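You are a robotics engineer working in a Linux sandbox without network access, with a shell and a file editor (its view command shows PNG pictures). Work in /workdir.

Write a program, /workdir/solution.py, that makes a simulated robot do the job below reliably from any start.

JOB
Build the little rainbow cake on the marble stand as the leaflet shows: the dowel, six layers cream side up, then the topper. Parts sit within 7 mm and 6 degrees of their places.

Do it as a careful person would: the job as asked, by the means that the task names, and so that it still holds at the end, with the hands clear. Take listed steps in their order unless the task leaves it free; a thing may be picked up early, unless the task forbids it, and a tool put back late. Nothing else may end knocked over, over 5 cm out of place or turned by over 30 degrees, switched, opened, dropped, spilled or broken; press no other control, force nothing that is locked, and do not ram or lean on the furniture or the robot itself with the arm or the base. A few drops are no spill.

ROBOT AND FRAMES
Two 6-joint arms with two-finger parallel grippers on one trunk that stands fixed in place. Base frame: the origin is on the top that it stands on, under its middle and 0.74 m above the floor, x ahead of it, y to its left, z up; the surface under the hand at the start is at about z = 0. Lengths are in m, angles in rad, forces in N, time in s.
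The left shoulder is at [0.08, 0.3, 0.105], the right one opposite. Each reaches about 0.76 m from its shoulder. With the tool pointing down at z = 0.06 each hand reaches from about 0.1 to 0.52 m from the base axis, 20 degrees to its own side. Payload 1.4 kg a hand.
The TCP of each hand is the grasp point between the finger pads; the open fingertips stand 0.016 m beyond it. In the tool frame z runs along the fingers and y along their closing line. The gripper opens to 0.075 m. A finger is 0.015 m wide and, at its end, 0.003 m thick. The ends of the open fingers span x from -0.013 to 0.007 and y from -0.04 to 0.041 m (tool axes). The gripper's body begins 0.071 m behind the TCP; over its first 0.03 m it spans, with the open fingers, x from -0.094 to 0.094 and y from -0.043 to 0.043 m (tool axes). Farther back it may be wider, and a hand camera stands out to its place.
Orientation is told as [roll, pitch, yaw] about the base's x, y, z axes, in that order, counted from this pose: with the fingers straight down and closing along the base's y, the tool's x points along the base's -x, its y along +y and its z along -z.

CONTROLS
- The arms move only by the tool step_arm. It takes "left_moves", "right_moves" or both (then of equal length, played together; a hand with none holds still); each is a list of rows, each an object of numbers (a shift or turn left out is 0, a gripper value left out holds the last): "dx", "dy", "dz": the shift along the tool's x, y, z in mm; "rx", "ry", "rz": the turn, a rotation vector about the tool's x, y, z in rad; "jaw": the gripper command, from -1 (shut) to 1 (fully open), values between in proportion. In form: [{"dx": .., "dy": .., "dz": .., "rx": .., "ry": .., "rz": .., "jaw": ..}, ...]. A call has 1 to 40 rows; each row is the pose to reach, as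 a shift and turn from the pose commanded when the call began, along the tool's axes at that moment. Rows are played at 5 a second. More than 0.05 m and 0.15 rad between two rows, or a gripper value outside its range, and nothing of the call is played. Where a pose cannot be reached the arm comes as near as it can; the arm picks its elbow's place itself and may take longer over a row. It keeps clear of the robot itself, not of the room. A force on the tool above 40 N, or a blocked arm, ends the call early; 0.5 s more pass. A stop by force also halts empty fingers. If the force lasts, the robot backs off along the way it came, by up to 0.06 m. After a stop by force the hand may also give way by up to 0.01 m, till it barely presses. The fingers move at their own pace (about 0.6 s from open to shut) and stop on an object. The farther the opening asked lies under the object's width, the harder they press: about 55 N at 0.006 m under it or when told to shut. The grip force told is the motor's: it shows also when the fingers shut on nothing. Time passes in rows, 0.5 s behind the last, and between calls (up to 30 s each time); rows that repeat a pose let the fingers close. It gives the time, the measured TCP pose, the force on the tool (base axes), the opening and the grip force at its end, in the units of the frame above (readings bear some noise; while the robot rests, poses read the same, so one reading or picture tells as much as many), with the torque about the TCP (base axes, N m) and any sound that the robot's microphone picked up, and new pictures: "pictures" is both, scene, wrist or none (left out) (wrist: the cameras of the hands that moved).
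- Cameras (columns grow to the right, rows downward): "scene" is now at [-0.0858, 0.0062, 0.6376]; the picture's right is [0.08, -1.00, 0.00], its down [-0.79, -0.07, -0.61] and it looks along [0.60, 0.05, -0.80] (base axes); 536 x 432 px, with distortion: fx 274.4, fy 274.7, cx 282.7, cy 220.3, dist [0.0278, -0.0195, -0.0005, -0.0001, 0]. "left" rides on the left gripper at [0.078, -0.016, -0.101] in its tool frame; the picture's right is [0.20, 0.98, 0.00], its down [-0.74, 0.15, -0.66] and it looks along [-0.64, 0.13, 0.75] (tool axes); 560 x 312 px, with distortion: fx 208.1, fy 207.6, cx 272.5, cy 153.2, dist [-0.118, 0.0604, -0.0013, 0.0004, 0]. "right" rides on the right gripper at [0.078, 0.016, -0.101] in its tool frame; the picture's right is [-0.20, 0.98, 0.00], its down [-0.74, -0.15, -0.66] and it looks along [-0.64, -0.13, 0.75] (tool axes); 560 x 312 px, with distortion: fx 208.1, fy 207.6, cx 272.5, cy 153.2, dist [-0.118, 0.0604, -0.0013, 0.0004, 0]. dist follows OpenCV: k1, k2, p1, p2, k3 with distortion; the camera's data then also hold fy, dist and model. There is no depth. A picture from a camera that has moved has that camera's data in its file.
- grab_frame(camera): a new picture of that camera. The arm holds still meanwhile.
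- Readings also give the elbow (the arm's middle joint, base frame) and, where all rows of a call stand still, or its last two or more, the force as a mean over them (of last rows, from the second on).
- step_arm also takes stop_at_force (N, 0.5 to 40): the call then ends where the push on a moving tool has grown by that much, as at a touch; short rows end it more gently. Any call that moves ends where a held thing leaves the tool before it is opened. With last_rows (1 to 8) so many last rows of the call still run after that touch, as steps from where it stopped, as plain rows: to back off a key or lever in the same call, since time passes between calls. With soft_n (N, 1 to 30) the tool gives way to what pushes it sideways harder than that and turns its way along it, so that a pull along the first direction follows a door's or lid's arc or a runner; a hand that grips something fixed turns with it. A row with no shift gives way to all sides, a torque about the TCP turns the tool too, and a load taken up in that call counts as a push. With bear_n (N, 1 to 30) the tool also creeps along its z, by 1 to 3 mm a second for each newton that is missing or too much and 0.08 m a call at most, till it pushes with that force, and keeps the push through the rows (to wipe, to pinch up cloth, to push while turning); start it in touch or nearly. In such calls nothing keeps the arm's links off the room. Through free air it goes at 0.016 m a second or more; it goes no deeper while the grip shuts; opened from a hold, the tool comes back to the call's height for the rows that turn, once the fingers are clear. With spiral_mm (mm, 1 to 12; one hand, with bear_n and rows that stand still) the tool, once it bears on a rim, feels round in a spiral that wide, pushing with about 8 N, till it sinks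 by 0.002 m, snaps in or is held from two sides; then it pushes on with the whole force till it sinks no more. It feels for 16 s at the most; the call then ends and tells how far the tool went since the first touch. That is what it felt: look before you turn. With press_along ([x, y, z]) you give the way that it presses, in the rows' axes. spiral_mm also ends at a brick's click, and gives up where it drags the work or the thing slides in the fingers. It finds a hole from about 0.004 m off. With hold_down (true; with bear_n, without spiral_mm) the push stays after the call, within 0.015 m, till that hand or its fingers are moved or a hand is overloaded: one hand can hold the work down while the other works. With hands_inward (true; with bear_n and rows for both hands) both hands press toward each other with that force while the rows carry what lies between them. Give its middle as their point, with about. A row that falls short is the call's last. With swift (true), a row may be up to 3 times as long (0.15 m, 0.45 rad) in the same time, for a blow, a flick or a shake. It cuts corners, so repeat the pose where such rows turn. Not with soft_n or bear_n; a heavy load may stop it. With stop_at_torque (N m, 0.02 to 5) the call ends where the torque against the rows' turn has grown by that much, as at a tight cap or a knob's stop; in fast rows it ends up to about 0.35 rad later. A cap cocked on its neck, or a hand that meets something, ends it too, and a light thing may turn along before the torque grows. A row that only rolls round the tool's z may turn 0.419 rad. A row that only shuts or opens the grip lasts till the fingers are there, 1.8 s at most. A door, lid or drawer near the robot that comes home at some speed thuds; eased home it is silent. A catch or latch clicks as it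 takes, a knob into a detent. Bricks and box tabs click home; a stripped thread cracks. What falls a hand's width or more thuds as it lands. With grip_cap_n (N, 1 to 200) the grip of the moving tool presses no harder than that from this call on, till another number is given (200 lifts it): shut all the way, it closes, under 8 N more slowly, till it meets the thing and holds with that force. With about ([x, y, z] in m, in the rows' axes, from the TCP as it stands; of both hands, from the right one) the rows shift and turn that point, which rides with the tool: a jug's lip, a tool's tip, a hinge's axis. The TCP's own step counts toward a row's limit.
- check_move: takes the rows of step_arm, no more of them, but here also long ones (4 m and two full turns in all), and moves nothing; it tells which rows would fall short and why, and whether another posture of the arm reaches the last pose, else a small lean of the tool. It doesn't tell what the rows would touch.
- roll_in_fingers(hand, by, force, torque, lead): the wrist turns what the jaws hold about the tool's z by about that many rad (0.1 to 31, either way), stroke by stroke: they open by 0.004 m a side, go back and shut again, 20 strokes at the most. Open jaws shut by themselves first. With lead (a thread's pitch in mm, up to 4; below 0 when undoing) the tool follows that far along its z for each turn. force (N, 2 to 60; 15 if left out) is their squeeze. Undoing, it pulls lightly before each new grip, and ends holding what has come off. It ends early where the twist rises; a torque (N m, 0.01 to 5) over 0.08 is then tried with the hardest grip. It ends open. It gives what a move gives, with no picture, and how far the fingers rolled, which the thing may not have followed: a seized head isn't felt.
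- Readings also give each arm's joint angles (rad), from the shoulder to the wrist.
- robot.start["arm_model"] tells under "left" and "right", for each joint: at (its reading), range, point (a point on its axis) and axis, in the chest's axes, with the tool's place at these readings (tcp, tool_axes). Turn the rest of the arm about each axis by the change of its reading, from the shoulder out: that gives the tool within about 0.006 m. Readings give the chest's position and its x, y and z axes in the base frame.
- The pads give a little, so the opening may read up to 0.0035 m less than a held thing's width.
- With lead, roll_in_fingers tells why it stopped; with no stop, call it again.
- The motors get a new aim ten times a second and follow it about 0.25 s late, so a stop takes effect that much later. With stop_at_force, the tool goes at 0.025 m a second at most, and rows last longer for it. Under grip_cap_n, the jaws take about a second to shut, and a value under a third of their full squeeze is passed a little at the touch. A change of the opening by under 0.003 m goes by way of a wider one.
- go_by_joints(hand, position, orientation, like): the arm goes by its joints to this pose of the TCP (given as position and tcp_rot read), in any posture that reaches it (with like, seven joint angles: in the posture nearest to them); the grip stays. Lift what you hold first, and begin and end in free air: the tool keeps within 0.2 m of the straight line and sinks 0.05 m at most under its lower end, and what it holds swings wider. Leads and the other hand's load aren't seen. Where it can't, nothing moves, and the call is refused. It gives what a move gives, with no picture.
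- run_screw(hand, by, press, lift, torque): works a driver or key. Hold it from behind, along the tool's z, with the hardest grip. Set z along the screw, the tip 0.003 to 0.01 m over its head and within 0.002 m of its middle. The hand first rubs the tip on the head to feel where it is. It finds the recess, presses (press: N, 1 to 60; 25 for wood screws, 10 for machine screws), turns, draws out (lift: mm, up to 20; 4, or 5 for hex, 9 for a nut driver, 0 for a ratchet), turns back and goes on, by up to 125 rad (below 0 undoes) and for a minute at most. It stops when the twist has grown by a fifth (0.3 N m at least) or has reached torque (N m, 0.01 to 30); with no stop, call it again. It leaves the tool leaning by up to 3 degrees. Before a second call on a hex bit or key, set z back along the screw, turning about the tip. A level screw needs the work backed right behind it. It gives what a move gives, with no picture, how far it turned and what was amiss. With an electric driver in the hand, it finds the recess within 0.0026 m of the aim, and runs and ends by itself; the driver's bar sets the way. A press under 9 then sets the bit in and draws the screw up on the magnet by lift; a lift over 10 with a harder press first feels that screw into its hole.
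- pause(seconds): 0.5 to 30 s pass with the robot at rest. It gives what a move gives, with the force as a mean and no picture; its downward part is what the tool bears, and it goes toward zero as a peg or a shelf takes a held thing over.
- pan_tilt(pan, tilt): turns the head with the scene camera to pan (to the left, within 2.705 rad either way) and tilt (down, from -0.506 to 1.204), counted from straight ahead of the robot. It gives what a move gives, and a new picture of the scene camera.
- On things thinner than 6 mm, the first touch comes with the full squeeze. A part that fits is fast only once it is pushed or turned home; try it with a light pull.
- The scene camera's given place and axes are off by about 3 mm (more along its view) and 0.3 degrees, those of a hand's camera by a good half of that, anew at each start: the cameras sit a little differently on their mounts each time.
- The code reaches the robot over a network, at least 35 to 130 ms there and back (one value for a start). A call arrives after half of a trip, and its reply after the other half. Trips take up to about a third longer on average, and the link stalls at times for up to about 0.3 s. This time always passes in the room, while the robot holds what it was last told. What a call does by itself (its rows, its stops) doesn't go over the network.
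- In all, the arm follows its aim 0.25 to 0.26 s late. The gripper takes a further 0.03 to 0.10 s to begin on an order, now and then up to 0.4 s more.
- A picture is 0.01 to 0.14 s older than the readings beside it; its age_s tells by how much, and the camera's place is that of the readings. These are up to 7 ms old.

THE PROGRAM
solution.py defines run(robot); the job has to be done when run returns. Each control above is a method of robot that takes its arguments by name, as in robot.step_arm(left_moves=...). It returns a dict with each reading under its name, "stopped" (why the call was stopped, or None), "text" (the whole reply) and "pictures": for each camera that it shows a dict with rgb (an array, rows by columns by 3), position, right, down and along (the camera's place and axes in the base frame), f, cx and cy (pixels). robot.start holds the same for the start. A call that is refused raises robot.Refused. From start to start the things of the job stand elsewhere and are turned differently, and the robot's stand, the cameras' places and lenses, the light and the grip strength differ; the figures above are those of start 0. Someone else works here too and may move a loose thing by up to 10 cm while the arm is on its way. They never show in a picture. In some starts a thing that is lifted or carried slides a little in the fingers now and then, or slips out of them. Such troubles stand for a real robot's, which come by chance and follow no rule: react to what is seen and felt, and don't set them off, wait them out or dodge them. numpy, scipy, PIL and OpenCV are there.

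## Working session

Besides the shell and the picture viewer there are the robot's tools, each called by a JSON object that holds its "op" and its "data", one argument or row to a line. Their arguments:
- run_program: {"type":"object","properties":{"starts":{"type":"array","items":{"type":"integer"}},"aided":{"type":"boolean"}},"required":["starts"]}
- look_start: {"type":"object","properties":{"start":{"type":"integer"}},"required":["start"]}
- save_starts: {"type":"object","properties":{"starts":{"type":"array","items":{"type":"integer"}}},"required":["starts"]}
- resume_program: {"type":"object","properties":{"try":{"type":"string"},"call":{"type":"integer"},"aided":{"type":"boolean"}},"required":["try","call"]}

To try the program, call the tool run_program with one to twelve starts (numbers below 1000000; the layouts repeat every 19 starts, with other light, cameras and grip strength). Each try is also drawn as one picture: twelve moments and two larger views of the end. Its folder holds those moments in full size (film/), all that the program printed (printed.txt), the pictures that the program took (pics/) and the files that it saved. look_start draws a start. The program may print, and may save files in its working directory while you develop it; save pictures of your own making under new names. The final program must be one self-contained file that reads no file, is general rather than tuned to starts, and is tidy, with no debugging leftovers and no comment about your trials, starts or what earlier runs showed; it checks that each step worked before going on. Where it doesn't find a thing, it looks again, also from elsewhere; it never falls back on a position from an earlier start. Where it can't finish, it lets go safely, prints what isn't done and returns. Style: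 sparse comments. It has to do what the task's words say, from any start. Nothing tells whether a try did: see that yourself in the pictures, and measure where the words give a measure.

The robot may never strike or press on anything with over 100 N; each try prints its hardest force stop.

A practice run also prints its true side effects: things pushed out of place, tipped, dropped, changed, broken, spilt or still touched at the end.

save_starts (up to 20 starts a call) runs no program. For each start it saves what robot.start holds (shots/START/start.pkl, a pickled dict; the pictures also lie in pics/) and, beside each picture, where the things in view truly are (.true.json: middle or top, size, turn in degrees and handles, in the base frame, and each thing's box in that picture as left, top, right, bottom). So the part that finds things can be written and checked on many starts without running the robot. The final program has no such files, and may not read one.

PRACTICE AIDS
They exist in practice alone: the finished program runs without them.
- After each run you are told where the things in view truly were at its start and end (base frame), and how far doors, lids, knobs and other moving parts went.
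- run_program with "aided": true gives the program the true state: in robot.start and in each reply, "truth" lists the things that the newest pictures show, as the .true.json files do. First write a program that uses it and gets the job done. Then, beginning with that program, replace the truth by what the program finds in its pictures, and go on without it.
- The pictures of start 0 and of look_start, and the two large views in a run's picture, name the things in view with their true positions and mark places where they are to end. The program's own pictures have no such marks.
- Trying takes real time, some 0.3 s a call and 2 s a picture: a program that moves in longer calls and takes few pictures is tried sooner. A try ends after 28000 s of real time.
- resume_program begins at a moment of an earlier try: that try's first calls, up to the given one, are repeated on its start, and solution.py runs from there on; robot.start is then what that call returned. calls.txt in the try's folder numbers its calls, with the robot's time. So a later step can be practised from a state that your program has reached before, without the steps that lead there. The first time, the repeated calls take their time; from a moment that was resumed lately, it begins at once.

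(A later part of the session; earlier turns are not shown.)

```bash
cd /workdir; grep -v -E '^(chest|right_|head|dict_keys|left_(elbow|wrist|open|fing))' runs/003_start0/printed.txt | cut -c1-400 | head -50; ls runs/003_start0 runs/003_start0/pics runs/003_start0/film; head -8 runs/003_start0/calls.txt
cat > mont.py <<'EOF'
import sys
from PIL import Image
def mont(files,out,cols=2,scale=1.0,rot=False,crop=None):
    ims=[Image.open(f).convert('RGB') if isinstance(f,str) else Image.fromarray(f) for f in files]
    if crop: ims=[i.crop(crop) for i in ims]
    if rot: ims=[i.rotate(180) for i in ims]
    ims=[i.resize((int(i.width*scale),int(i.height*scale)),Image.BICUBIC) for i in ims]
    w=max(i.width for i in ims);h=max(i.height for i in ims)
    W=Image.new('RGB',(w*min(cols,len(ims)),h*((len(ims)+cols-1)//cols)))
    for k,i in enumerate(ims): W.paste(i,((k%cols)*w,(k//cols)*h))
    W.save(out)
EOF
python3 -c "
from mont import *
import glob
f=sorted(glob.glob('runs/003_start0/pics/*left.png')); print(f)
mont(f[1:7],'v/a.png',2,1.4,True)
mont([f[8],f[12],f[13],f[14]],'v/b.png',2,1.4,True)
"
```

```text
/workdir/runs/003_start0 ['Refused', 'start']
left hand would fall short: row 1 (row 1: joint 4 at its end (1 is at the shoulder); short by 0.007 m and 0.0 rad; no clear posture reaches the last pose from here; it does with the tool turned by [0.192, -0.192, 0.0] rad about the base axes)
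---
left hand would fall short: row 1 (row 1: joint 4 at its end (1 is at the shoulder); short by 0.457 m and 0.0 rad; no clear posture reaches the last pose from here)
---
t: 0.8
left_position: [0.4049, 0.2934, 0.1507]
left_tcp_rot: [-0.014, -0.047, 0.002]
left_ft_force: [-6.6, -0.1, -1.0]
left_joint angles: [0.012, 0.429, 0.0, 1.19, 1.473, 1.559, 0.014]
right hand out of reach, approached as far as the arm can: row 1 (row 1: joint 4 at its end (1 is at the shoulder); short by 0.011 m and 0.0 rad)
left joints allow a turn about the tool's z of: [2.094, -2.094]
right joints allow a turn about the tool's z of: [2.094, -2.094]
---
GO [0.46, 0.31, 0.25] [0, -0.6, 0] [0.4484, 0.3056, 0.2478] [-0.012, -0.557, 0.009] [-0.021, 0.201, 0.0, 1.152, 1.232, 1.553, -0.01] 1.7 [-1.9, 0.1, 1.3]
t: 1.7
left_position: [0.4484, 0.3056, 0.2478]
left_tcp_rot: [-0.012, -0.557, 0.009]
left_ft_force: [-1.9, 0.1, 1.3]
left_joint angles: [-0.021, 0.201, 0.0, 1.152, 1.232, 1.553, -0.01]
---
taken
---
GO [0.5, 0.41, 0.17] [0, -0.6, 0] [0.4892, 0.4118, 0.1681] [0.002, -0.548, 0.051] [-0.279, 0.344, 0.0, 1.295, 0.965, 1.456, -0.195] 2.7 [1.9, 2.0, -0.4]
GO [0.5, 0.31, 0.17] [0, -0.6, 0] [0.5008, 0.3033, 0.1612] [-0.014, -0.566, -0.049] [-0.021, 0.305, 0.0, 1.381, 0.892, 1.52, -0.059] 3.6 [7.4, -1.6, 3.2]
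GO [0.5, 0.17, 0.17] [0, -0.6, 0] [0.4982, 0.1609, 0.1742] [-0.023, -0.613, -0.056] [0.335, 0.351, 0.0, 1.286, 0.904, 1.707, 0.23] 4.7 [-7.3, -0.1, -4.3]
GO [0.52, 0.44, 0.12] [0, -0.6, 0] [0.5138, 0.4503, 0.1284] [0.022, -0.588, 0.068] [-0.344, 0.433, 0.0, 1.344, 0.789, 1.44, -0.23] 5.9 [0.9, 2.1, 2.6]
GO [0.52, 0.31, 0.12] [0, -0.6, 0] [0.519, 0.3003, 0.1095] [-0.019, -0.56, -0.058] [-0.016, 0.377, 0.0, 1.489, 0.717, 1.513, -0.061] 6.9 [8.0, -2.1, 2.4]
GO [0.52, 0.17, 0.12] [0, -0.6, 0] [0.5178, 0.159, 0.1256] [-0.026, -0.618, -0.056] [0.323, 0.41, 0.0, 1.401, 0.724, 1.698, 0.218] 7.9 [-8.3, 0.9, -3.1]
GO [0.48, 0.06, 0.13] [0, -0.3, -0.4] [0.4886, 0.0559, 0.1373] [-0.005, -0.361, -0.376] [0.522, 0.84, 0.0, 0.579, 1.365, 1.618, 0.136] 9.2 [-8.4, 4.8, -4.9]
refused [0.51, 0.04, 0.085] [0, -0.3, -0.4] it found no way there; nothing moved
refused [0.52, 0.04, 0.085] [0, 0, -1.4] it found no way there; nothing moved
refused [0.52, 0.03, 0.085] [0, 0, 0.6] it found no way there; nothing moved
GO [0.3, 0.05, 0.13] [0, 0, -0.7] [0.3036, 0.0461, 0.1271] [0.009, 0.002, -0.688] [0.798, 0.497, 0.0, 1.192, 1.454, 1.58, 0.108] 10.7 [3.8, -5.1, 3.3]
GO [0.3, 0.04, 0.08] [0, 0, -0.7] [0.2997, 0.0453, 0.0857] [0.009, 0.019, -0.695] [0.805, 0.499, 0.0, 1.358, 1.306, 1.578, 0.11] 11.6 [1.9, -1.8, 1.1]
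GO [0.28, 0.22, 0.1] [0, 0, -0.3] [0.28, 0.2184, 0.1023] [0.007, 0.012, -0.293] [0.349, 0.042, 0.0, 1.874, 1.237, 1.576, 0.056] 12.7 [1.9, -1.3, 1.7]
GO [0.29, 0.22, 0.06] [0, 0, -0.3] [0.2855, 0.2202, 0.068] [0.007, 0.007, -0.297] [0.337, 0.077, 0.0, 1.976, 1.096, 1.578, 0.042] 13.6 [-0.6, -0.8, 1.8]
refused [0.42, -0.13, 0.18] [0, 0, 0.5] it found no way there; nothing moved
refused [0.46, -0.1, 0.175] [0, 0, 0.5] it found no way there; nothing moved
refused [0.25, 0.42, 0.2] [0, 0, 0.3] it found no way there; nothing moved
t: 14.9
left_position: [0.2922, 0.2179, 0.0654]
left_tcp_rot: [0.005, -0.021, -0.297]
left_ft_force: [0.4, -1.3, 1.9]
left_joint angles: [0.337, 0.079, 0.0, 1.979, 1.065, 1.578, 0.04]
---
runs/003_start0:
calls.txt
film
film.png
pics
printed.txt
solution.py

runs/003_start0/film:
00_0s.png
01_0s.png
02_6s.png
03_6s.png
04_6s.png
05_12s.png
06_12s.png
07_15s.png
08_15s.png
09_15s.png
10_15s.png
11_15s.png

runs/003_start0/pics:
000_left.json
000_left.png
000_right.json
000_right.png
000_scene.json
000_scene.png
005_left.json
005_left.png
007_left.json
007_left.png
009_left.json
009_left.png
011_left.json
011_left.png
014_left.json
014_left.png
016_left.json
016_left.png
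018_left.json
018_left.png
020_left.json
020_left.png
022_left.json
022_left.png
024_left.json
024_left.png
026_left.json
026_left.png
028_left.json
028_left.png
031_left.json
031_left.png
034_left.json
034_left.png
036_right.json
036_right.png
038_right.json
038_right.png
040_scene.json
040_scene.png
1 0.0 s check_move
2 0.1 s check_move
3 0.8 s step_arm
4 1.7 s go_by_joints
5 1.8 s grab_frame
6 2.7 s go_by_joints
7 2.7 s grab_frame
8 3.6 s go_by_joints
['runs/003_start0/pics/000_left.png', 'runs/003_start0/pics/005_left.png', 'runs/003_start0/pics/007_left.png', 'runs/003_start0/pics/009_left.png', 'runs/003_start0/pics/011_left.png', 'runs/003_start0/pics/014_left.png', 'runs/003_start0/pics/016_left.png', 'runs/003_start0/pics/018_left.png', 'runs/003_start0/pics/020_left.png', 'runs/003_start0/pics/022_left.png', 'runs/003_start0/pics/024_left.png', 'runs/003_start0/pics/026_left.png', 'runs/003_start0/pics/028_left.png', 'runs/003_start0/pics/031_left.png', 'runs/003_start0/pics/034_left.png']
```

View /workdir/v/a.png

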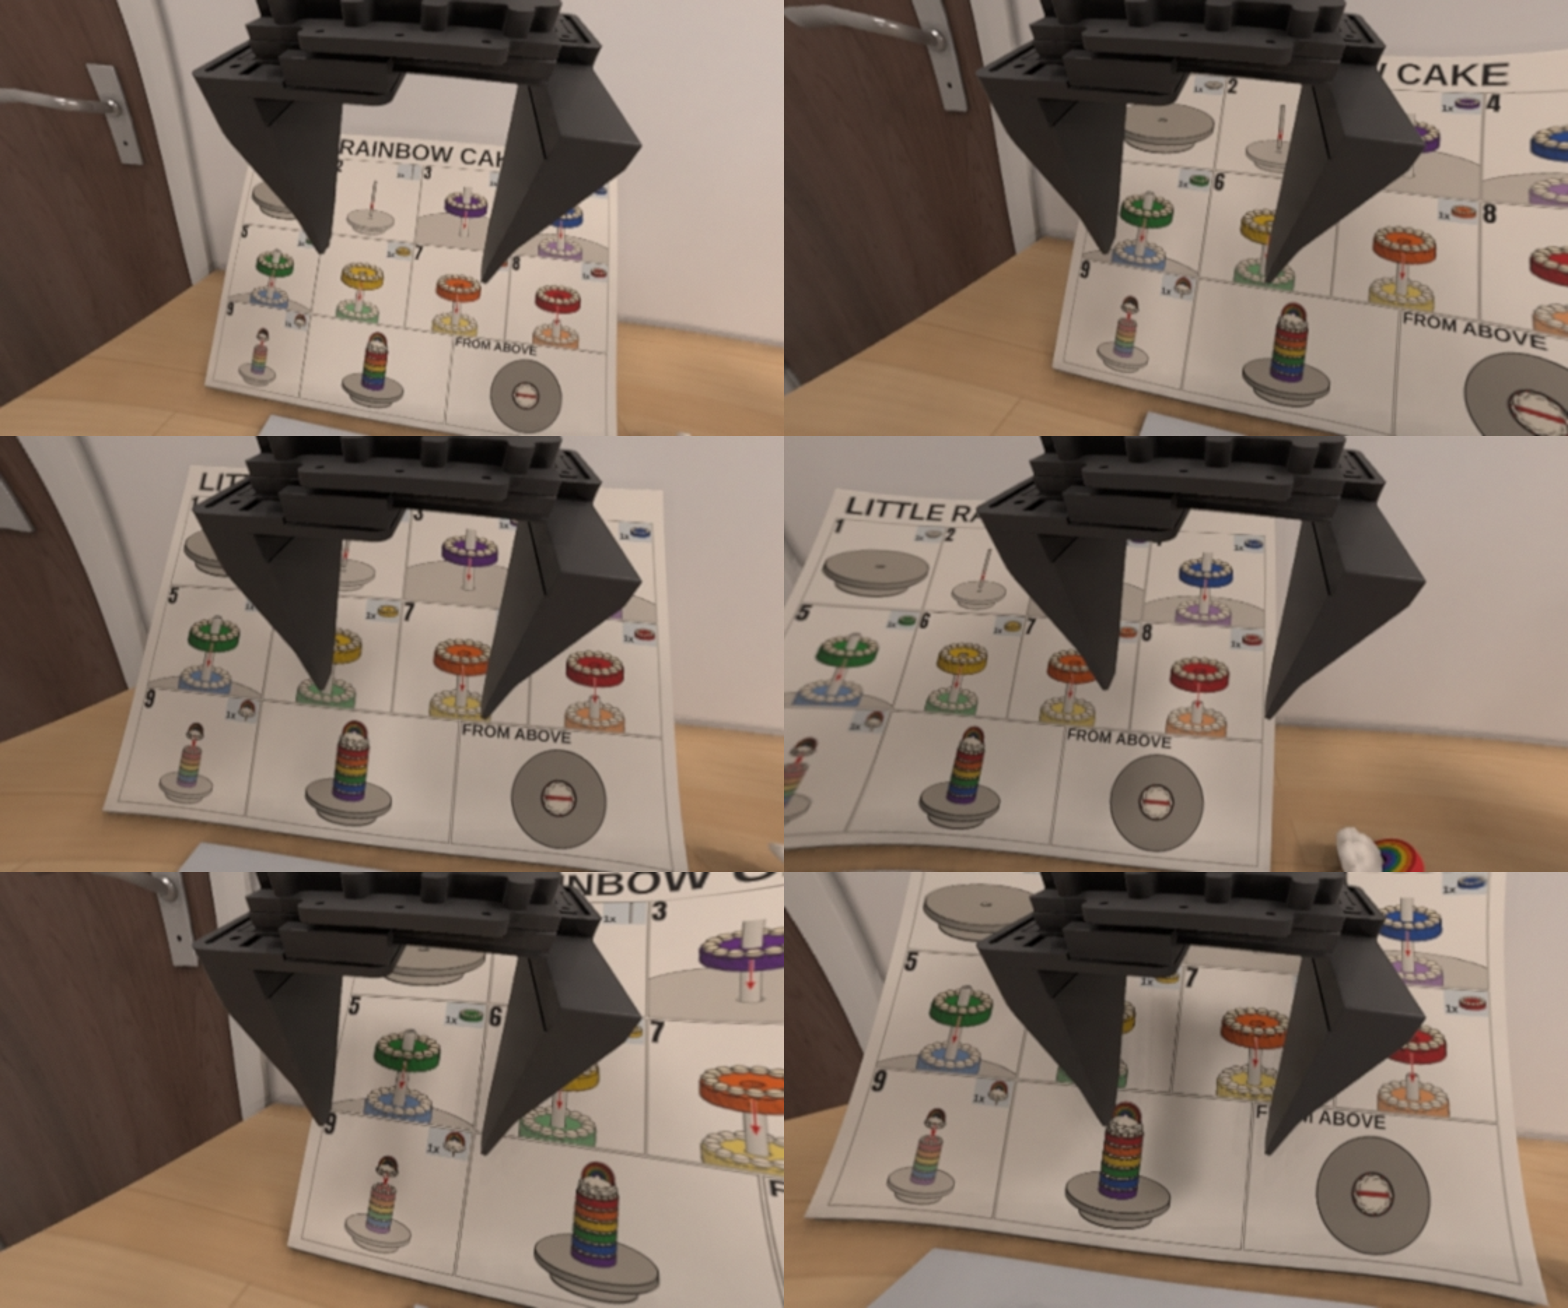

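View /workdir/runs/003_start0/film.png

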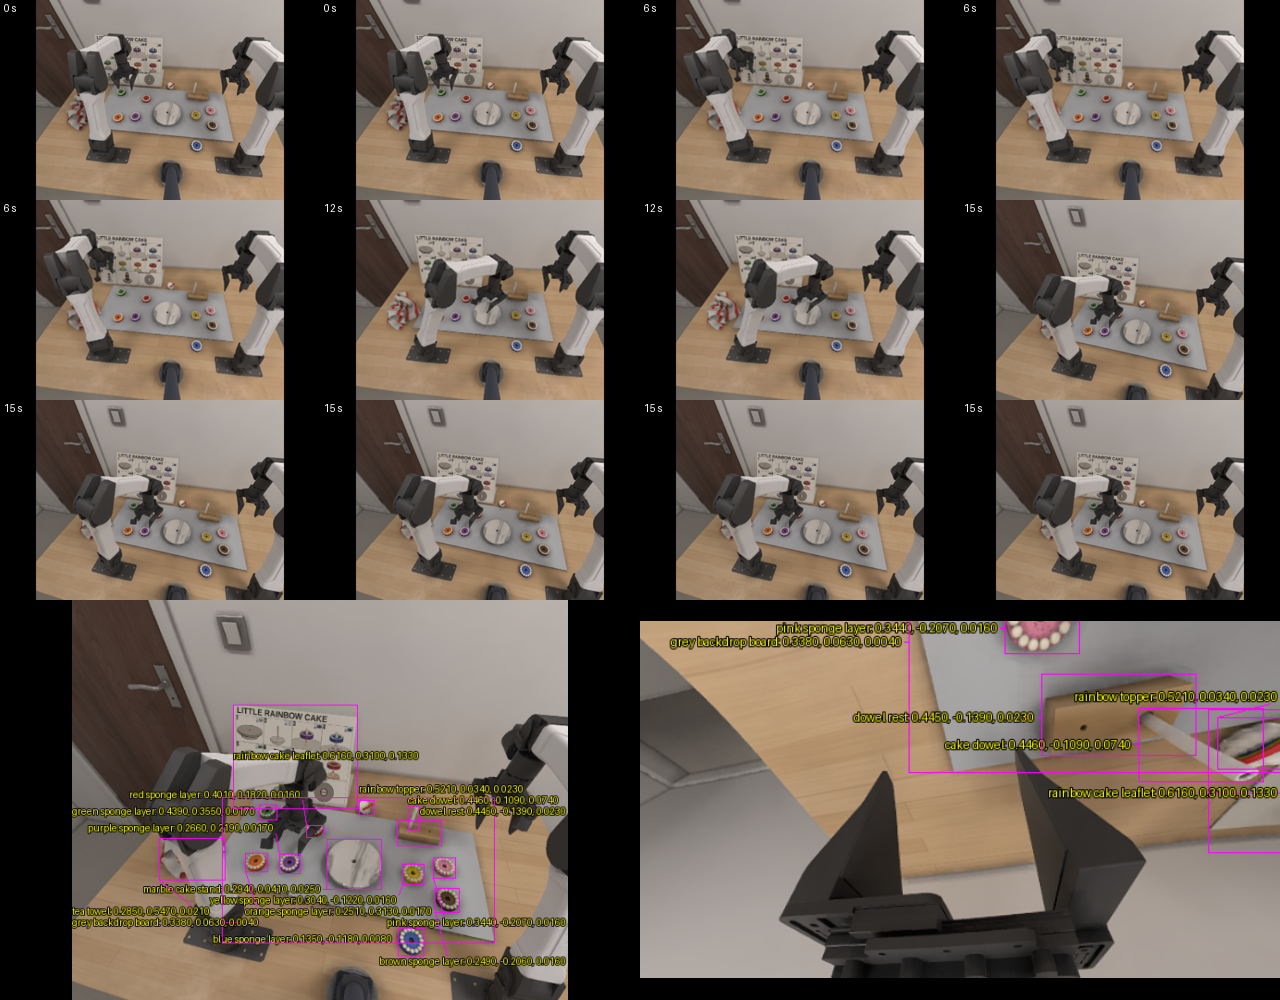

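View /workdir/v/b.png

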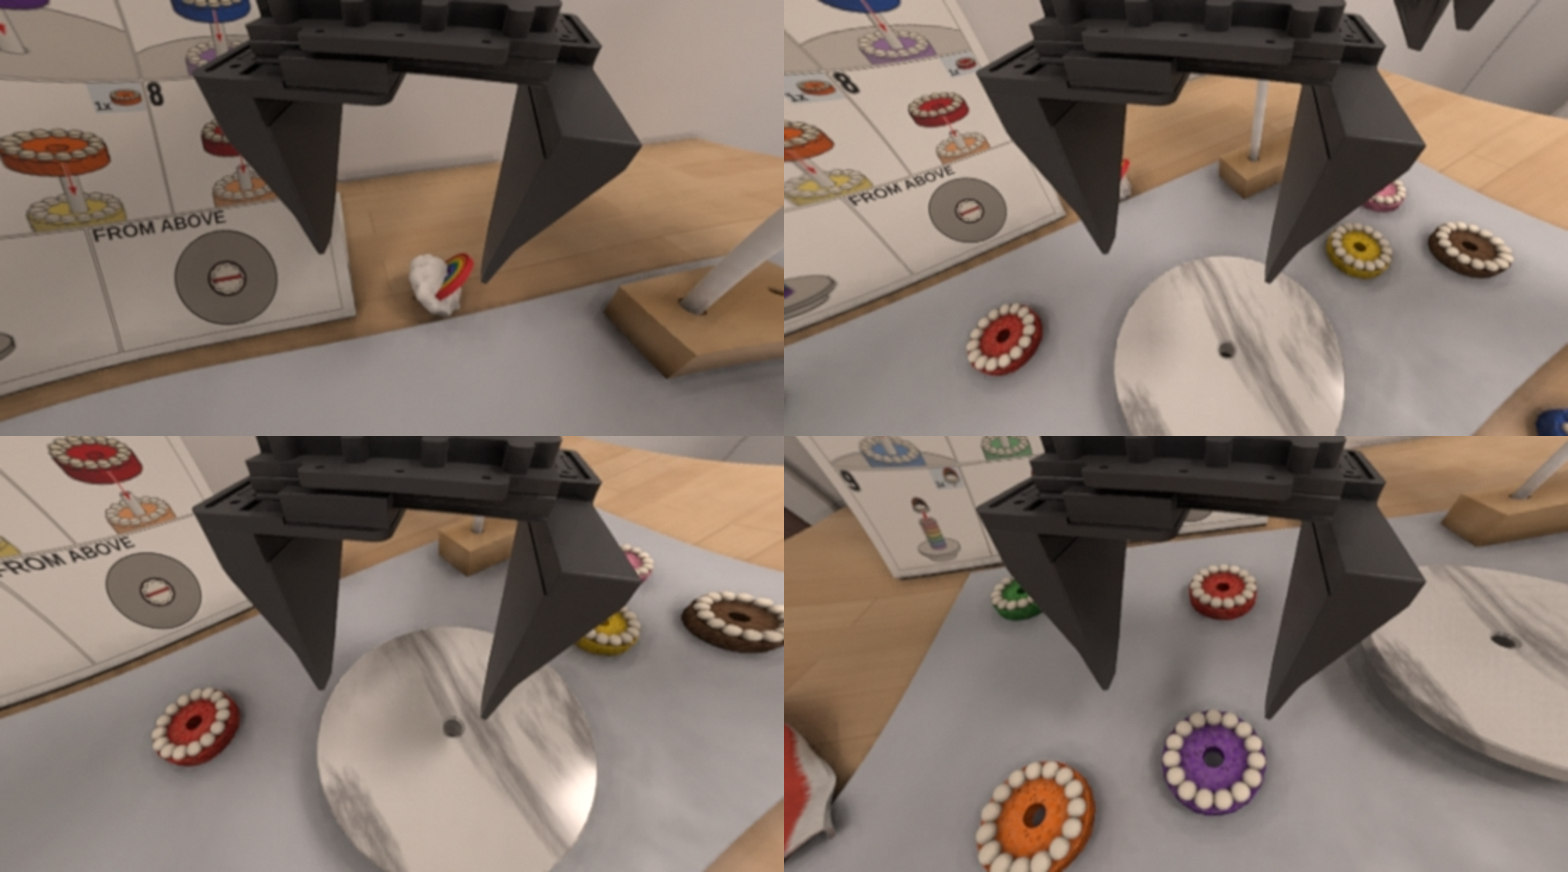

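```bash
cd /workdir; cat > kin0.py <<'EOF'
import pickle, numpy as np
from scipy.spatial.transform import Rotation as Ro
np.set_printoptions(precision=4,suppress=True,linewidth=150)
def fk(m,q):
    R=np.eye(3);t=np.zeros(3);out=[]
    for a,p,ax,qi in zip(m['at'],m['point'],m['axis'],q):
        p=np.array(p);ax=np.array(ax)
        out.append((R@p+t+[0,0,.105],R@ax))
        Ri=Ro.from_rotvec(ax*(qi-a)).as_matrix()
        t=t+R@(p-Ri@p);R=R@Ri
    return R@np.array(m['tcp'])+t+[0,0,.105],R@np.array(m['tool_axes']).T,out
for h in('left','right'):
  A=[]
  for s in range(20):
    d=pickle.load(open(f'shots/{s}/start.pkl','rb'))
    m=d['arm_model'][h]
    p,R,o=fk(m,[0,0,0,np.pi/2,np.pi/2,np.pi/2,0])
    A.append(np.r_[p,R.ravel(),np.array(o).ravel()])
    if s<20 and h=='left': print(s,d['left_position'],d['left_tcp_rot'],d['right_position'],d['right_tcp_rot'],d['pictures']['scene']['position'],d['pictures']['scene']['f'],d['pictures']['left']['f'],d['pictures']['left']['rgb'].shape)
  A=np.array(A);a=A.mean(0)
  print(h,a[:3],a[3:12],A.std(0).max());print(a[12:].reshape(7,6))
D=np.diag([-1,1,-1.])
for s in range(8):
    d=pickle.load(open(f'shots/{s}/start.pkl','rb'))
    for h in ('left','right'):
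        R=Ro.from_euler('xyz',d[h+'_tcp_rot']).as_matrix()@D;c=d['pictures'][h]
        print(s,h,R.T@(c['position']-d[h+'_position']),R.T@c['along'],R.T@c['right'],c['cx'],c['cy'],c['dist'][:2])
EOF
python3 kin0.py
```

```text
0 [0.3971, 0.2938, 0.1092] [-0.012, 0.007, 0.004] [0.3976, -0.2943, 0.125] [0.014, 0.008, -0.003] [-0.0858  0.0062  0.6376] 274.4 208.1 (312, 560, 3)
1 [0.397, 0.2934, 0.1171] [-0.014, 0.005, 0.003] [0.3976, -0.2937, 0.1248] [0.014, 0.012, -0.003] [-0.0974  0.0202  0.6276] 289.5 208.1 (312, 560, 3)
2 [0.3977, 0.2938, 0.1171] [-0.01, 0.002, 0.002] [0.398, -0.2944, 0.1245] [0.011, 0.012, -0.005] [-0.0885 -0.0051  0.6342] 235.2 208.1 (312, 560, 3)
3 [0.3966, 0.2942, 0.1178] [-0.012, 0.005, 0.005] [0.3981, -0.2945, 0.1252] [0.011, 0.011, -0.005] [-0.0916  0.0006  0.6304] 287.6 208.1 (312, 560, 3)
4 [0.3969, 0.2941, 0.117] [-0.012, 0.005, 0.003] [0.3977, -0.295, 0.1248] [0.01, 0.012, -0.005] [-0.0931  0.0015  0.6288] 266.4 208.1 (312, 560, 3)
5 [0.3969, 0.2938, 0.1178] [-0.014, 0.007, 0.003] [0.3983, -0.2945, 0.1253] [0.01, 0.007, -0.005] [-0.092  -0.0005  0.63  ] 240.1 208.1 (312, 560, 3)
6 [0.397, 0.2935, 0.118] [-0.012, 0.004, 0.002] [0.3974, -0.2947, 0.1252] [0.01, 0.009, 0.002] [-0.0929  0.0098  0.6298] 253.4 208.1 (312, 560, 3)
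7 [0.3971, 0.2947, 0.1163] [-0.009, 0.005, 0.003] [0.3973, -0.2943, 0.1243] [0.01, 0.012, -0.005] [-0.0937  0.0162  0.6302] 241.1 208.1 (312, 560, 3)
8 [0.3976, 0.294, 0.1172] [-0.011, 0.003, 0.004] [0.3976, -0.2958, 0.1251] [0.011, 0.01, 0.012] [-0.0859 -0.0048  0.6374] 246.3 208.1 (312, 560, 3)
9 [0.3973, 0.2935, 0.1179] [-0.012, 0.003, 0.003] [0.3982, -0.2946, 0.1246] [0.012, 0.009, -0.007] [-0.0848 -0.0169  0.6413] 245.3 208.1 (312, 560, 3)
10 [0.3953, 0.2945, 0.1186] [-0.012, 0.012, 0.002] [0.3973, -0.2942, 0.1252] [0.012, 0.012, -0.004] [-0.0898  0.0049  0.6326] 253.8 208.1 (312, 560, 3)
11 [0.3977, 0.2939, 0.1171] [-0.01, 0.004, 0.002] [0.3984, -0.2948, 0.1249] [0.009, 0.01, -0.004] [-0.0881 -0.0035  0.6344] 237.2 208.1 (312, 560, 3)
12 [0.398, 0.2938, 0.118] [-0.014, 0.003, 0.007] [0.398, -0.2947, 0.126] [0.009, 0.007, -0.002] [-0.0962 -0.0115  0.6268] 232.2 208.1 (312, 560, 3)
13 [0.3972, 0.2938, 0.1173] [-0.012, 0.005, 0.005] [0.3984, -0.2949, 0.1247] [0.01, 0.009, -0.008] [-0.0899 -0.0007  0.6323] 237.6 208.1 (312, 560, 3)
14 [0.3972, 0.2938, 0.1194] [-0.012, 0.005, 0.005] [0.3973, -0.2943, 0.1248] [0.011, 0.012, -0.002] [-0.091  -0.0044  0.6312] 254.2 208.1 (312, 560, 3)
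15 [0.3973, 0.2949, 0.1179] [-0.011, 0.003, 0.003] [0.3983, -0.2952, 0.1254] [0.009, 0.008, -0.005] [-0.0899 -0.0015  0.6323] 230.7 208.1 (312, 560, 3)
16 [0.398, 0.2942, 0.1178] [-0.01, 0.0, 0.004] [0.3974, -0.295, 0.1244] [0.01, 0.014, -0.005] [-0.0837 -0.0234  0.6455] 239.3 208.1 (312, 560, 3)
17 [0.3969, 0.2939, 0.1175] [-0.012, 0.002, 0.005] [0.3978, -0.2938, 0.125] [0.012, 0.01, -0.002] [-0.0838 -0.0138  0.6418] 239.4 208.1 (312, 560, 3)
18 [0.3979, 0.2936, 0.1071] [-0.012, 0.002, 0.004] [0.3983, -0.2947, 0.125] [0.009, 0.009, -0.007] [-0.0889  0.0174  0.6359] 245.4 208.1 (312, 560, 3)
19 [0.397, 0.2938, 0.1092] [-0.013, 0.007, 0.003] [0.3981, -0.2941, 0.125] [0.014, 0.009, -0.003] [-0.0924  0.0227  0.6337] 253.8 208.1 (312, 560, 3)
left [0.281  0.3    0.1887] [-1.  0.  0. -0.  1. -0. -0. -0. -1.] 9.196582493071059e-05
[[ 0.06    0.3     0.0641  0.      0.     -1.    ]
 [ 0.08    0.3     0.105   0.      1.      0.    ]
 [ 0.08    0.3     0.105   0.      0.      0.    ]
 [ 0.08    0.3     0.369   0.      1.     -0.    ]
 [ 0.325   0.3     0.429   0.      1.     -0.    ]
 [ 0.3645  0.3     0.355   1.     -0.      0.    ]
 [ 0.325   0.3     0.3197 -0.      0.      1.    ]]
right [ 0.281  -0.3     0.1887] [-1. -0.  0. -0.  1.  0. -0.  0. -1.] 0.00010252517366335798
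[[ 0.06   -0.3     0.0641  0.      0.      1.    ]
 [ 0.08   -0.3     0.105  -0.      1.      0.    ]
 [ 0.08   -0.3     0.105   0.      0.      0.    ]
 [ 0.08   -0.3     0.369  -0.      1.      0.    ]
 [ 0.325  -0.3     0.429  -0.      1.     -0.    ]
 [ 0.3645 -0.3     0.355  -1.     -0.     -0.    ]
 [ 0.325  -0.3     0.3197  0.      0.     -1.    ]]
0 left [ 0.0776 -0.0163 -0.1006] [-0.6429  0.1322  0.7545] [0.2025 0.9793 0.001 ] 272.5 153.2 [-0.118   0.0604]
0 right [ 0.0765  0.0166 -0.1007] [-0.6417 -0.1339  0.7551] [-0.2033  0.9791  0.0009] 272.5 153.2 [-0.118   0.0604]
1 left [ 0.078  -0.0162 -0.1007] [-0.6445  0.1333  0.753 ] [0.2033 0.9791 0.0007] 272.5 153.2 [-0.118   0.0604]
1 right [ 0.078   0.0155 -0.1007] [-0.6436 -0.1351  0.7534] [-0.2043  0.9789  0.001 ] 272.5 153.2 [-0.118   0.0604]
2 left [ 0.0772 -0.0159 -0.1006] [-0.6437  0.1317  0.7539] [0.2015 0.9795 0.001 ] 272.5 153.2 [-0.118   0.0604]
2 right [ 0.0775  0.0172 -0.1006] [-0.6424 -0.1352  0.7544] [-0.2034  0.9791  0.0023] 272.5 153.2 [-0.118   0.0604]
3 left [ 0.0773 -0.0161 -0.1007] [-0.644   0.1342  0.7531] [ 0.2037  0.9791 -0.0005] 272.5 153.2 [-0.118   0.0604]
3 right [ 0.0781  0.0165 -0.1005] [-0.6448 -0.133   0.7527] [-0.2023  0.9794 -0.0004] 272.5 153.2 [-0.118   0.0604]
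4 left [ 0.0771 -0.016  -0.1006] [-0.6436  0.1327  0.7539] [0.2028 0.9793 0.0008] 272.5 153.2 [-0.118   0.0604]
4 right [ 0.0781  0.0172 -0.1003] [-0.6431 -0.134   0.754 ] [-0.205   0.9788 -0.0009] 272.5 153.2 [-0.118   0.0604]
5 left [ 0.0778 -0.0157 -0.1004] [-0.6435  0.1339  0.7536] [0.2041 0.9789 0.0002] 272.5 153.2 [-0.118   0.0604]
5 right [ 0.0783  0.0156 -0.1009] [-0.6424 -0.1332  0.7546] [-0.2036  0.9791 -0.0006] 272.5 153.2 [-0.118   0.0604]
6 left [ 0.0773 -0.0159 -0.1004] [-0.6421  0.1335  0.755 ] [ 0.2034  0.9791 -0.0001] 272.5 153.2 [-0.118   0.0604]
6 right [ 0.0777  0.0172 -0.1006] [-0.6423 -0.1321  0.755 ] [-0.2023  0.9794 -0.0007] 272.5 153.2 [-0.118   0.0604]
7 left [ 0.0772 -0.0161 -0.1004] [-0.6432  0.1314  0.7543] [0.201  0.9797 0.0009] 272.5 153.2 [-0.118   0.0604]
7 right [ 0.077   0.0169 -0.1006] [-0.6421 -0.1348  0.7546] [-0.2048  0.9788  0.0005] 272.5 153.2 [-0.118   0.0604]
```

```bash
cd /workdir; mkdir -p src; cat > src/kin.py <<'EOF'
import numpy as np
import cv2
from scipy import ndimage
from scipy.optimize import least_squares
from scipy.spatial.transform import Rotation

UP = np.array([0.0, 0.0, 1.0])
TOOL_DOWN = np.diag([-1.0, 1.0, -1.0])
MOVING = [0, 1, 3, 4, 5, 6]


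def unit(v):
    return np.asarray(v, float) / np.linalg.norm(v, axis=-1, keepdims=True)


def rot(v):
    return cv2.Rodrigues(np.asarray(v, float))[0]


def rotvec(R):
    return Rotation.from_matrix(R).as_rotvec()


def pose(R=np.eye(3), p=(0, 0, 0)):
    T = np.eye(4)
    T[:3, :3], T[:3, 3] = R, p
    return T


def inv(T):
    return pose(T[:3, :3].T, -T[:3, :3].T @ T[:3, 3])


def apply(T, points):
    return np.asarray(points) @ T[:3, :3].T + T[:3, 3]


def shifted(T, d):
    return pose(T[:3, :3], T[:3, 3] + d)


def tool_axes(yaw, lean):
    """Fingers down, their tips swung out by lean toward the heading yaw."""
    return rot([0, 0, yaw]) @ rot([0, -lean, 0]) @ TOOL_DOWN


class Chain:
    def __init__(self, model, chest):
        self.at = np.array(model["at"])[MOVING]
        self.low, self.high = np.array(model["range"])[MOVING].T
        self.points = apply(chest, np.array(model["point"])[MOVING])
        self.axes = unit(np.array(model["axis"])[MOVING] @ chest[:3, :3].T)
        axes = Rotation.from_matrix(np.array(model["tool_axes"]).T).as_matrix()
        self.tool = chest @ pose(axes, model["tcp"])
        self.foot = self.points[0]

    def frames(self, q):
        R, t = np.eye(3), np.zeros(3)
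        points, axes = np.empty((6, 3)), np.empty((6, 3))
        for i in range(6):
            points[i], axes[i] = R @ self.points[i] + t, R @ self.axes[i]
            R = R @ rot(self.axes[i] * (q[i] - self.at[i]))
            t = points[i] - R @ self.points[i]
        return pose(R, t) @ self.tool, points, axes

    def fk(self, q):
        return self.frames(q)[0]

    def jacobian(self, q):
        T, points, axes = self.frames(q)
        return T, np.vstack([np.cross(axes, T[:3, 3] - points).T, axes.T])

    def bearing(self, p):
        return np.arctan2(p[1] - self.foot[1], p[0] - self.foot[0])

    def ik(self, goal, q=None, margin=0.0):
        """Joint angles that reach the goal within the limits, or None."""
        if q is None:
            q = self.at.copy()
            q[0] = self.bearing(goal[:3, 3]) * self.axes[0, 2]
        for _ in range(40):
            T, J = self.jacobian(q)
            miss = np.r_[goal[:3, 3] - T[:3, 3], cv2.Rodrigues(goal[:3, :3] @ T[:3, :3].T)[0].ravel()]
            if np.abs(miss).max() < 1e-5:
                inside = np.all(q > self.low + margin) and np.all(q < self.high - margin)
                return q if inside else None
            step = J.T @ np.linalg.solve(J @ J.T + 1e-5 * np.eye(6), miss)
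            q = q + step * min(1.0, 0.5 / np.abs(step).max())
        return None
EOF
cat > ws.py <<'EOF'
exec(open('src/kin.py').read())
import pickle
d=pickle.load(open('shots/0/start.pkl','rb'))
c=Chain(d['arm_model']['right'],pose(np.eye(3),d['chest position']))
print('   r:',*[f'{r:8.2f}' for r in np.arange(.12,.68,.05)])
for z in [0.02,0.05,0.08,0.11,0.14,0.17,0.20,0.23,0.27]:
    row=[]
    for r in np.arange(.12,.68,.05):
        ok=[l for l in range(-60,121,4) if c.ik(pose(tool_axes(0,np.radians(l)),[.06+r,-.3,z]),margin=0.06) is not None]
        row.append(f'{ok[0]:4d}{ok[-1]:4d}' if ok else '    -   ')
    print(f'{z:5.2f}',*row)
EOF
time python3 ws.py
```

```text
   r:     0.12     0.17     0.22     0.27     0.32     0.37     0.42     0.47     0.52     0.57     0.62     0.67
 0.02  -60  40  -48  48  -36  52  -28  56  -20  68  -12  76   -4  80    4  84   16  88   24  92   36 100   48 108
 0.05  -48  44  -40  56  -32  60  -24  64  -16  72   -8  84    0  84    8  88   16  92   28  96   40 100   52 108
 0.08  -32  48  -28  56  -24  68  -16  68  -12  76   -4  88    4  88    8  92   20  96   32 100   40 104   52 112
 0.11  -16  52  -16  60  -12  76  -12  76   -4  80    0  92    8  92   12  96   24  96   32 100   44 108   56 112
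 0.14    0  56   -4  64   -4  80   -4  84    0  88    4  96   12  96   16 100   28 100   36 104   48 108   60 116
 0.17   12  60    4  68    4  84    4  92    8  96   12 100   16 100   20 104   32 104   40 108   52 112   60 120
 0.20   24  68   16  76   12  88   12  96   12 100   16 108   20 104   28 108   36 108   44 112   56 116   64 120
 0.23   32  72   24  80   20  92   20 104   20 108   20 112   24 112   32 112   40 112   48 116   60 120   68 120
 0.27   44  80   36  88   28 100   28 116   28 120   28 116   32 116   40 116   48 116   56 120   64 120   76 120
real	0m11.411s
user	0m11.240s
sys	0m0.127s
```

```bash
cd /workdir; cat > src/exp_base.py <<'EOF'
import pickle
np.set_printoptions(precision=4,suppress=True,linewidth=200)
class A0:
    def __init__(s,robot,side):
        s.robot,s.side=robot,side
        s.c=Chain(robot.start['arm_model'][side],pose(np.array(robot.start['chest axes']).T,robot.start['chest position']))
        s.take(robot.start); s.log=[]
    def take(s,r):
        s.r=r
        s.q=np.array(r[s.side+'_joint angles'])[MOVING]
        s.T=pose(Rotation.from_euler('xyz',r[s.side+'_tcp_rot']).as_matrix()@TOOL_DOWN,r[s.side+'_position'])
        s.F=np.array(r[s.side+'_ft_force'])
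        if r['stopped']: print('STOPPED',r['stopped'])
        if 'reach' in r['text']: print([l for l in r['text'].split('\n') if 'reach' in l])
    def gj(s,T):
        r=s.robot.go_by_joints(hand=s.side,position=T[:3,3].tolist(),orientation=Rotation.from_matrix(T[:3,:3]@TOOL_DOWN).as_euler('xyz').tolist())
        s.cmd=T; s.take(r)
    def rows(s,Ts,jaw=None,**k):
        rows=[]
        for T in Ts:
            D=inv(s.cmd)@T; v=rotvec(D[:3,:3])
            row=dict(zip(['dx','dy','dz','rx','ry','rz'],map(float,np.r_[D[:3,3]*1000,v])))
            if jaw is not None: row['jaw']=jaw
            rows.append(row)
        r=s.robot.step_arm(**{s.side+'_moves':rows},**k); s.cmd=Ts[-1]; s.take(r); return r
    def line(s,T,step=0.03,turn=0.1,hold=0,**k):
        D=inv(s.cmd)@T; v=rotvec(D[:3,:3])
        n=int(max(np.linalg.norm(D[:3,3])/step,np.linalg.norm(v)/turn))+1
        return s.rows([s.cmd@pose(rot(v*i/n),D[:3,3]*i/n) for i in range(1,n+1)]+[T]*hold,**k)
    def at(s,p,lean,dyaw=0):
        return pose(tool_axes(s.c.bearing(p)+dyaw,lean),p)
EOF
cat src/kin.py src/exp_base.py > solution.py; cat >> solution.py <<'EOF'
def run(robot):
    a=A0(robot,'right')
    T=a.at([0.33,-0.25,0.19],0.55); a.gj(T)
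    T=a.at([0.30,-0.02,0.18],0.55); a.line(T)
    q0=a.c.ik(T)
    def pr(tag,qc): print(tag,a.r['t'],((qc-q0)*1000).round().astype(int),((a.q-q0)*1000).round().astype(int),((a.T[:3,3]-T[:3,3])*1000).round(1),((a.c.fk(a.q)-a.T)[:3,3]*1000).round(1),a.F)
    pr('start',q0)
    for i in range(3):
        a.take(robot.pause(seconds=2)); pr('pause',q0)
    w=np.array([.5,.5,.5,1,1,1])
    for k in list(range(1,9))+list(range(7,-9,-1))+list(range(-7,1)):
        qc=q0+w*k*0.01
        a.rows([a.c.fk(qc)]); pr('step',qc)
    for amp in (0.06,0.04):
      Ts=[a.c.fk(q0+w*amp*(1-i/20)*(-1)**(i//2)*0.6) for i in range(21)]
      a.rows(Ts); pr('dither',q0)
    a.take(robot.pause(seconds=2)); pr('pause',q0)
EOF
```

```text
(no output)
```

{"op": "run_program", "data": {
  "starts": [0],
  "aided": true
}}

```text
start 0: the program ran to its end; ended at 48 s after 40 calls; force stops 0; side effects: none; picture: runs/004_start0/film.png
truly, at the start (base frame, m): marble cake stand middle [0.294, 0.041, 0.025], turned -100.0 degrees; cake dowel middle [0.446, -0.109, 0.074], turned -91.0 degrees; purple sponge layer middle [0.266, 0.219, 0.017], turned 156.0 degrees; blue sponge layer middle [0.135, -0.118, 0.008], turned -152.0 degrees; green sponge layer middle [0.439, 0.355, 0.017], turned 75.0 degrees; yellow sponge layer middle [0.304, -0.122, 0.016], turned -165.0 degrees; orange sponge layer middle [0.251, 0.313, 0.017], turned 102.0 degrees; red sponge layer middle [0.401, 0.182, 0.016], turned -159.0 degrees; rainbow topper middle [0.521, 0.034, 0.023], turned 151.0 degrees; pink sponge layer middle [0.344, -0.207, 0.016], turned -91.0 degrees; dowel rest middle [0.445, -0.139, 0.023], turned -91.0 degrees; brown sponge layer middle [0.249, -0.206, 0.016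], turned -91.0 degrees; rainbow cake leaflet middle [0.616, 0.31, 0.133], turned -90.0 degrees; grey backdrop board middle [0.338, 0.063, 0.004], turned -91.0 degrees; tea towel middle [0.285, 0.547, 0.021], its own corners [[0.403, 0.566, 0.001], [0.276, 0.62, 0.001], [0.217, 0.479, 0.001], [0.244, 0.436, 0.001]], 22% lying open
truly, at the end (base frame, m): marble cake stand middle [0.294, 0.041, 0.025], turned -100.0 degrees; cake dowel middle [0.446, -0.109, 0.074], turned -91.0 degrees; purple sponge layer middle [0.266, 0.219, 0.017], turned 156.0 degrees; blue sponge layer middle [0.135, -0.118, 0.008], turned -152.0 degrees; green sponge layer middle [0.439, 0.355, 0.017], turned 75.0 degrees; yellow sponge layer middle [0.304, -0.122, 0.016], turned -165.0 degrees; orange sponge layer middle [0.251, 0.313, 0.017], turned 102.0 degrees; red sponge layer middle [0.401, 0.182, 0.016], turned -159.0 degrees; rainbow topper middle [0.521, 0.034, 0.023], turned 151.0 degrees; grey backdrop board middle [0.338, 0.063, 0.004], turned -91.0 degrees; rainbow cake leaflet middle [0.616, 0.31, 0.133], turned -90.0 degrees; dowel rest middle [0.445, -0.139, 0.023], turned -91.0 degrees; brown sponge layer middle [0.249, -0.206, 0.016], turned -91.0 degrees; pink sponge layer middle [0.344, -0.207, 0.016], turned -91.0 degrees; tea towel middle [0.285, 0.547, 0.021], its own corners [[0.403, 0.566, 0.001], [0.276, 0.62, 0.001], [0.217, 0.479, 0.001], [0.244, 0.436, 0.001]], 22% lying open
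1] [-0.1 -0.3 -0.3] [-1.8  0.3 -1.1]
step 20.9 [15 15 15 30 30 30] [19 28 23 54 42 38] [-11.3 -10.6 -21.4] [ 0.3 -0.2  0.2] [-1.4  0.6 -2.5]
step 21.7 [10 10 10 20 20 20] [18 28 23 43 36 31] [ -9.6  -9.  -20.4] [-0.   0.4 -0.1] [-1.3  0.1 -3.2]
step 22.4 [ 5  5  5 10 10 10] [ 9 24 23 29 24 19] [ -6.4  -7.2 -18.4] [ 0.  -0.2  0.2] [ 0.9  1.7 -1. ]
step 23.4 [0 0 0 0 0 0] [ 7 19 20 20 16  7] [ -4.7  -5.4 -15.1] [-0.2 -0.1  0.2] [-0.8  1.2 -3.9]
step 24.2 [ -5  -5  -5 -10 -10 -10] [ 0 19  8 15 -2 -2] [ -2.1  -2.6 -10.5] [-0.5 -0.1 -0.1] [-0.5 -0.5 -2.5]
step 25.2 [-10 -10 -10 -20 -20 -20] [ -5   7   8  -6  -9 -14] [ 1.1  0.  -4.5] [-0.1 -0.4 -0.2] [-0.8  1.1 -2.3]
step 25.9 [-15 -15 -15 -30 -30 -30] [ -9   7  -1  -9 -16 -23] [ 3.1  0.9 -1.6] [-0.   0.   0.2] [-1.8  2.2 -1. ]
step 26.7 [-20 -20 -20 -40 -40 -40] [-17   3  -1 -18 -32 -33] [5.3 1.4 1. ] [-0.5  0.3 -0.2] [-1.4  1.  -2.7]
step 27.6 [-25 -25 -25 -50 -50 -50] [-22  -2 -10 -27 -42 -44] [8.1 3.4 6.5] [-0.6  0.3  0.1] [ 0.2  0.3 -3.2]
step 28.4 [-30 -30 -30 -60 -60 -60] [-24  -4 -24 -30 -44 -52] [10.2  5.4 12.2] [-0.   0.1  0.3] [-1.4  0.4 -2.7]
step 29.1 [-35 -35 -35 -70 -70 -70] [-29 -14 -24 -48 -56 -59] [12.4  7.7 17.5] [-0.  -0.1  0.5] [ 0.8  1.  -1.3]
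step 29.9 [-40 -40 -40 -80 -80 -80] [-38 -20 -24 -56 -70 -70] [14.5  7.5 20.8] [-0.1 -0.1  0.3] [ 0.1  0.4 -2.4]
step 30.6 [-35 -35 -35 -70 -70 -70] [-36 -20 -24 -58 -72 -72] [14.3  7.9 21. ] [-0.4  0.5  0.4] [-0.1  0.5 -2.4]
step 31.4 [-30 -30 -30 -60 -60 -60] [-33 -20 -24 -58 -70 -70] [13.6  8.7 21. ] [-0.3  0.3  0.3] [ 2.4  2.  -0.3]
step 32.1 [-25 -25 -25 -50 -50 -50] [-33 -20 -24 -56 -67 -63] [13.1  9.  20.8] [-0.  -0.4  0.3] [ 0.4 -0.4 -0.4]
step 32.9 [-20 -20 -20 -40 -40 -40] [-29 -20 -24 -56 -60 -52] [13.1  8.9 20.6] [-0.7  0.2  0.5] [2.3 0.3 0.3]
step 33.6 [-15 -15 -15 -30 -30 -30] [-21 -20 -22 -51 -44 -44] [11.2  8.8 19.7] [-0.3 -0.2  0. ] [ 1.9 -0.5  0.7]
step 34.4 [-10 -10 -10 -20 -20 -20] [-17 -20 -22 -41 -35 -31] [ 9.2  7.3 18.1] [-0.2  0.   0.5] [1.6 0.6 2.4]
step 35.1 [ -5  -5  -5 -10 -10 -10] [-10 -20 -20 -28 -23 -21] [ 6.2  5.7 16.1] [-0.2 -0.1  0.4] [1.  0.4 2.2]
step 35.9 [0 0 0 0 0 0] [ -9 -20 -10 -20 -16 -10] [ 3.8  2.6 11.7] [0.1 0.2 0.5] [ 0.2 -0.9  1.3]
dither 40.6 [0 0 0 0 0 0] [-2  1  1  1  0  0] [ 0.3 -0.5 -1.3] [ 0.  -0.3  0.4] [0.4 0.  1.6]
dither 45.4 [0 0 0 0 0 0] [ 2  1  2  3  0 -2] [-1.  -0.1 -1.4] [-0.1 -0.3  0. ] [2.4 1.5 2.7]
pause 47.9 [0 0 0 0 0 0] [ 2  1  2  1  0 -2] [-1.  -0.2 -1.5] [0.2 0.1 0.3] [2.4 2.5 1.8]
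```

```bash
cd /workdir; cat $(ls -d runs/* | tail -1)/printed.txt | head -24
```

```text
start 3.4 [0 0 0 0 0 0] [-12 -18  29  10   5  10] [ -2.1 -10.3  -4.4] [-0.3  0.2 -0.1] [-3.5 -3.6 -4.3]
pause 5.9 [0 0 0 0 0 0] [-10 -18  25  10   3   5] [-2.3 -9.3 -3.6] [-0.2  0.3  0.4] [-3.  -4.6 -3.2]
pause 8.5 [0 0 0 0 0 0] [-10 -16  23  10   3   3] [-2.1 -9.  -3.3] [-0.   0.4  0.1] [-3.7 -4.1 -3.9]
pause 11.0 [0 0 0 0 0 0] [-10 -16  23  10   3   3] [-2.1 -8.6 -3.2] [-0. -0.  0.] [-3.2 -3.2 -3.2]
step 11.8 [ 5  5  5 10 10 10] [ -7 -14  23  10   5   5] [-2.8 -7.9 -4. ] [ 0.2 -0.1  0.2] [-3.1 -5.  -2.7]
step 12.5 [10 10 10 20 20 20] [ 0 -7 23 10  7  5] [-4.  -6.1 -6.3] [ 0.  -0.1  0.1] [-1.9 -3.5 -1.5]
step 13.2 [15 15 15 30 30 30] [ 7 -4 23 12 14 17] [-5.7 -4.8 -7.4] [ 0.1 -0.3 -0. ] [-0.5 -3.  -0.6]
step 14.0 [20 20 20 40 40 40] [11  5 23 22 24 28] [ -6.7  -6.1 -11.4] [-0.2 -0.2  0.2] [-1.  -2.4 -0.9]
step 14.8 [25 25 25 50 50 50] [16  8 23 31 35 38] [ -8.6  -7.1 -13.3] [ 0.2 -0.4  0.4] [-0.4 -3.   0.4]
step 15.5 [30 30 30 60 60 60] [19  8 23 38 40 44] [-10.   -8.3 -14. ] [ 0.2 -0.1  0.6] [ 0.2 -0.6  2.4]
step 16.2 [35 35 35 70 70 70] [25 15 25 48 50 56] [-11.6  -9.6 -16.9] [-0.4  0.1 -0.2] [ 0.9 -1.4  2.7]
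step 17.1 [40 40 40 80 80 80] [35 28 25 68 68 72] [-15.4 -11.6 -22.6] [-0.1 -0.2  0.1] [-0.4 -2.   0.9]
step 17.8 [35 35 35 70 70 70] [33 28 25 68 68 72] [-15.3 -11.8 -22.6] [ 0.4 -0.4  0.1] [ 0.5 -0.7  0.5]
step 18.6 [30 30 30 60 60 60] [32 28 25 68 66 68] [-14.7 -12.4 -22.7] [-0.1  0.   0.1] [1.2 0.9 0.4]
step 19.3 [25 25 25 50 50 50] [30 28 25 68 63 59] [-14.2 -12.7 -22.6] [-0.1 -0.1  0. ] [ 0.1  1.2 -0.5]
step 20.1 [20 20 20 40 40 40] [25 28 25 64 54 49] [-13.1 -12.2 -22.1] [-0.1 -0.3 -0.3] [-1.8  0.3 -1.1]
step 20.9 [15 15 15 30 30 30] [19 28 23 54 42 38] [-11.3 -10.6 -21.4] [ 0.3 -0.2  0.2] [-1.4  0.6 -2.5]
step 21.7 [10 10 10 20 20 20] [18 28 23 43 36 31] [ -9.6  -9.  -20.4] [-0.   0.4 -0.1] [-1.3  0.1 -3.2]
step 22.4 [ 5  5  5 10 10 10] [ 9 24 23 29 24 19] [ -6.4  -7.2 -18.4] [ 0.  -0.2  0.2] [ 0.9  1.7 -1. ]
step 23.4 [0 0 0 0 0 0] [ 7 19 20 20 16  7] [ -4.7  -5.4 -15.1] [-0.2 -0.1  0.2] [-0.8  1.2 -3.9]
step 24.2 [ -5  -5  -5 -10 -10 -10] [ 0 19  8 15 -2 -2] [ -2.1  -2.6 -10.5] [-0.5 -0.1 -0.1] [-0.5 -0.5 -2.5]
step 25.2 [-10 -10 -10 -20 -20 -20] [ -5   7   8  -6  -9 -14] [ 1.1  0.  -4.5] [-0.1 -0.4 -0.2] [-0.8  1.1 -2.3]
step 25.9 [-15 -15 -15 -30 -30 -30] [ -9   7  -1  -9 -16 -23] [ 3.1  0.9 -1.6] [-0.   0.   0.2] [-1.8  2.2 -1. ]
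step 26.7 [-20 -20 -20 -40 -40 -40] [-17   3  -1 -18 -32 -33] [5.3 1.4 1. ] [-0.5  0.3 -0.2] [-1.4  1.  -2.7]
```

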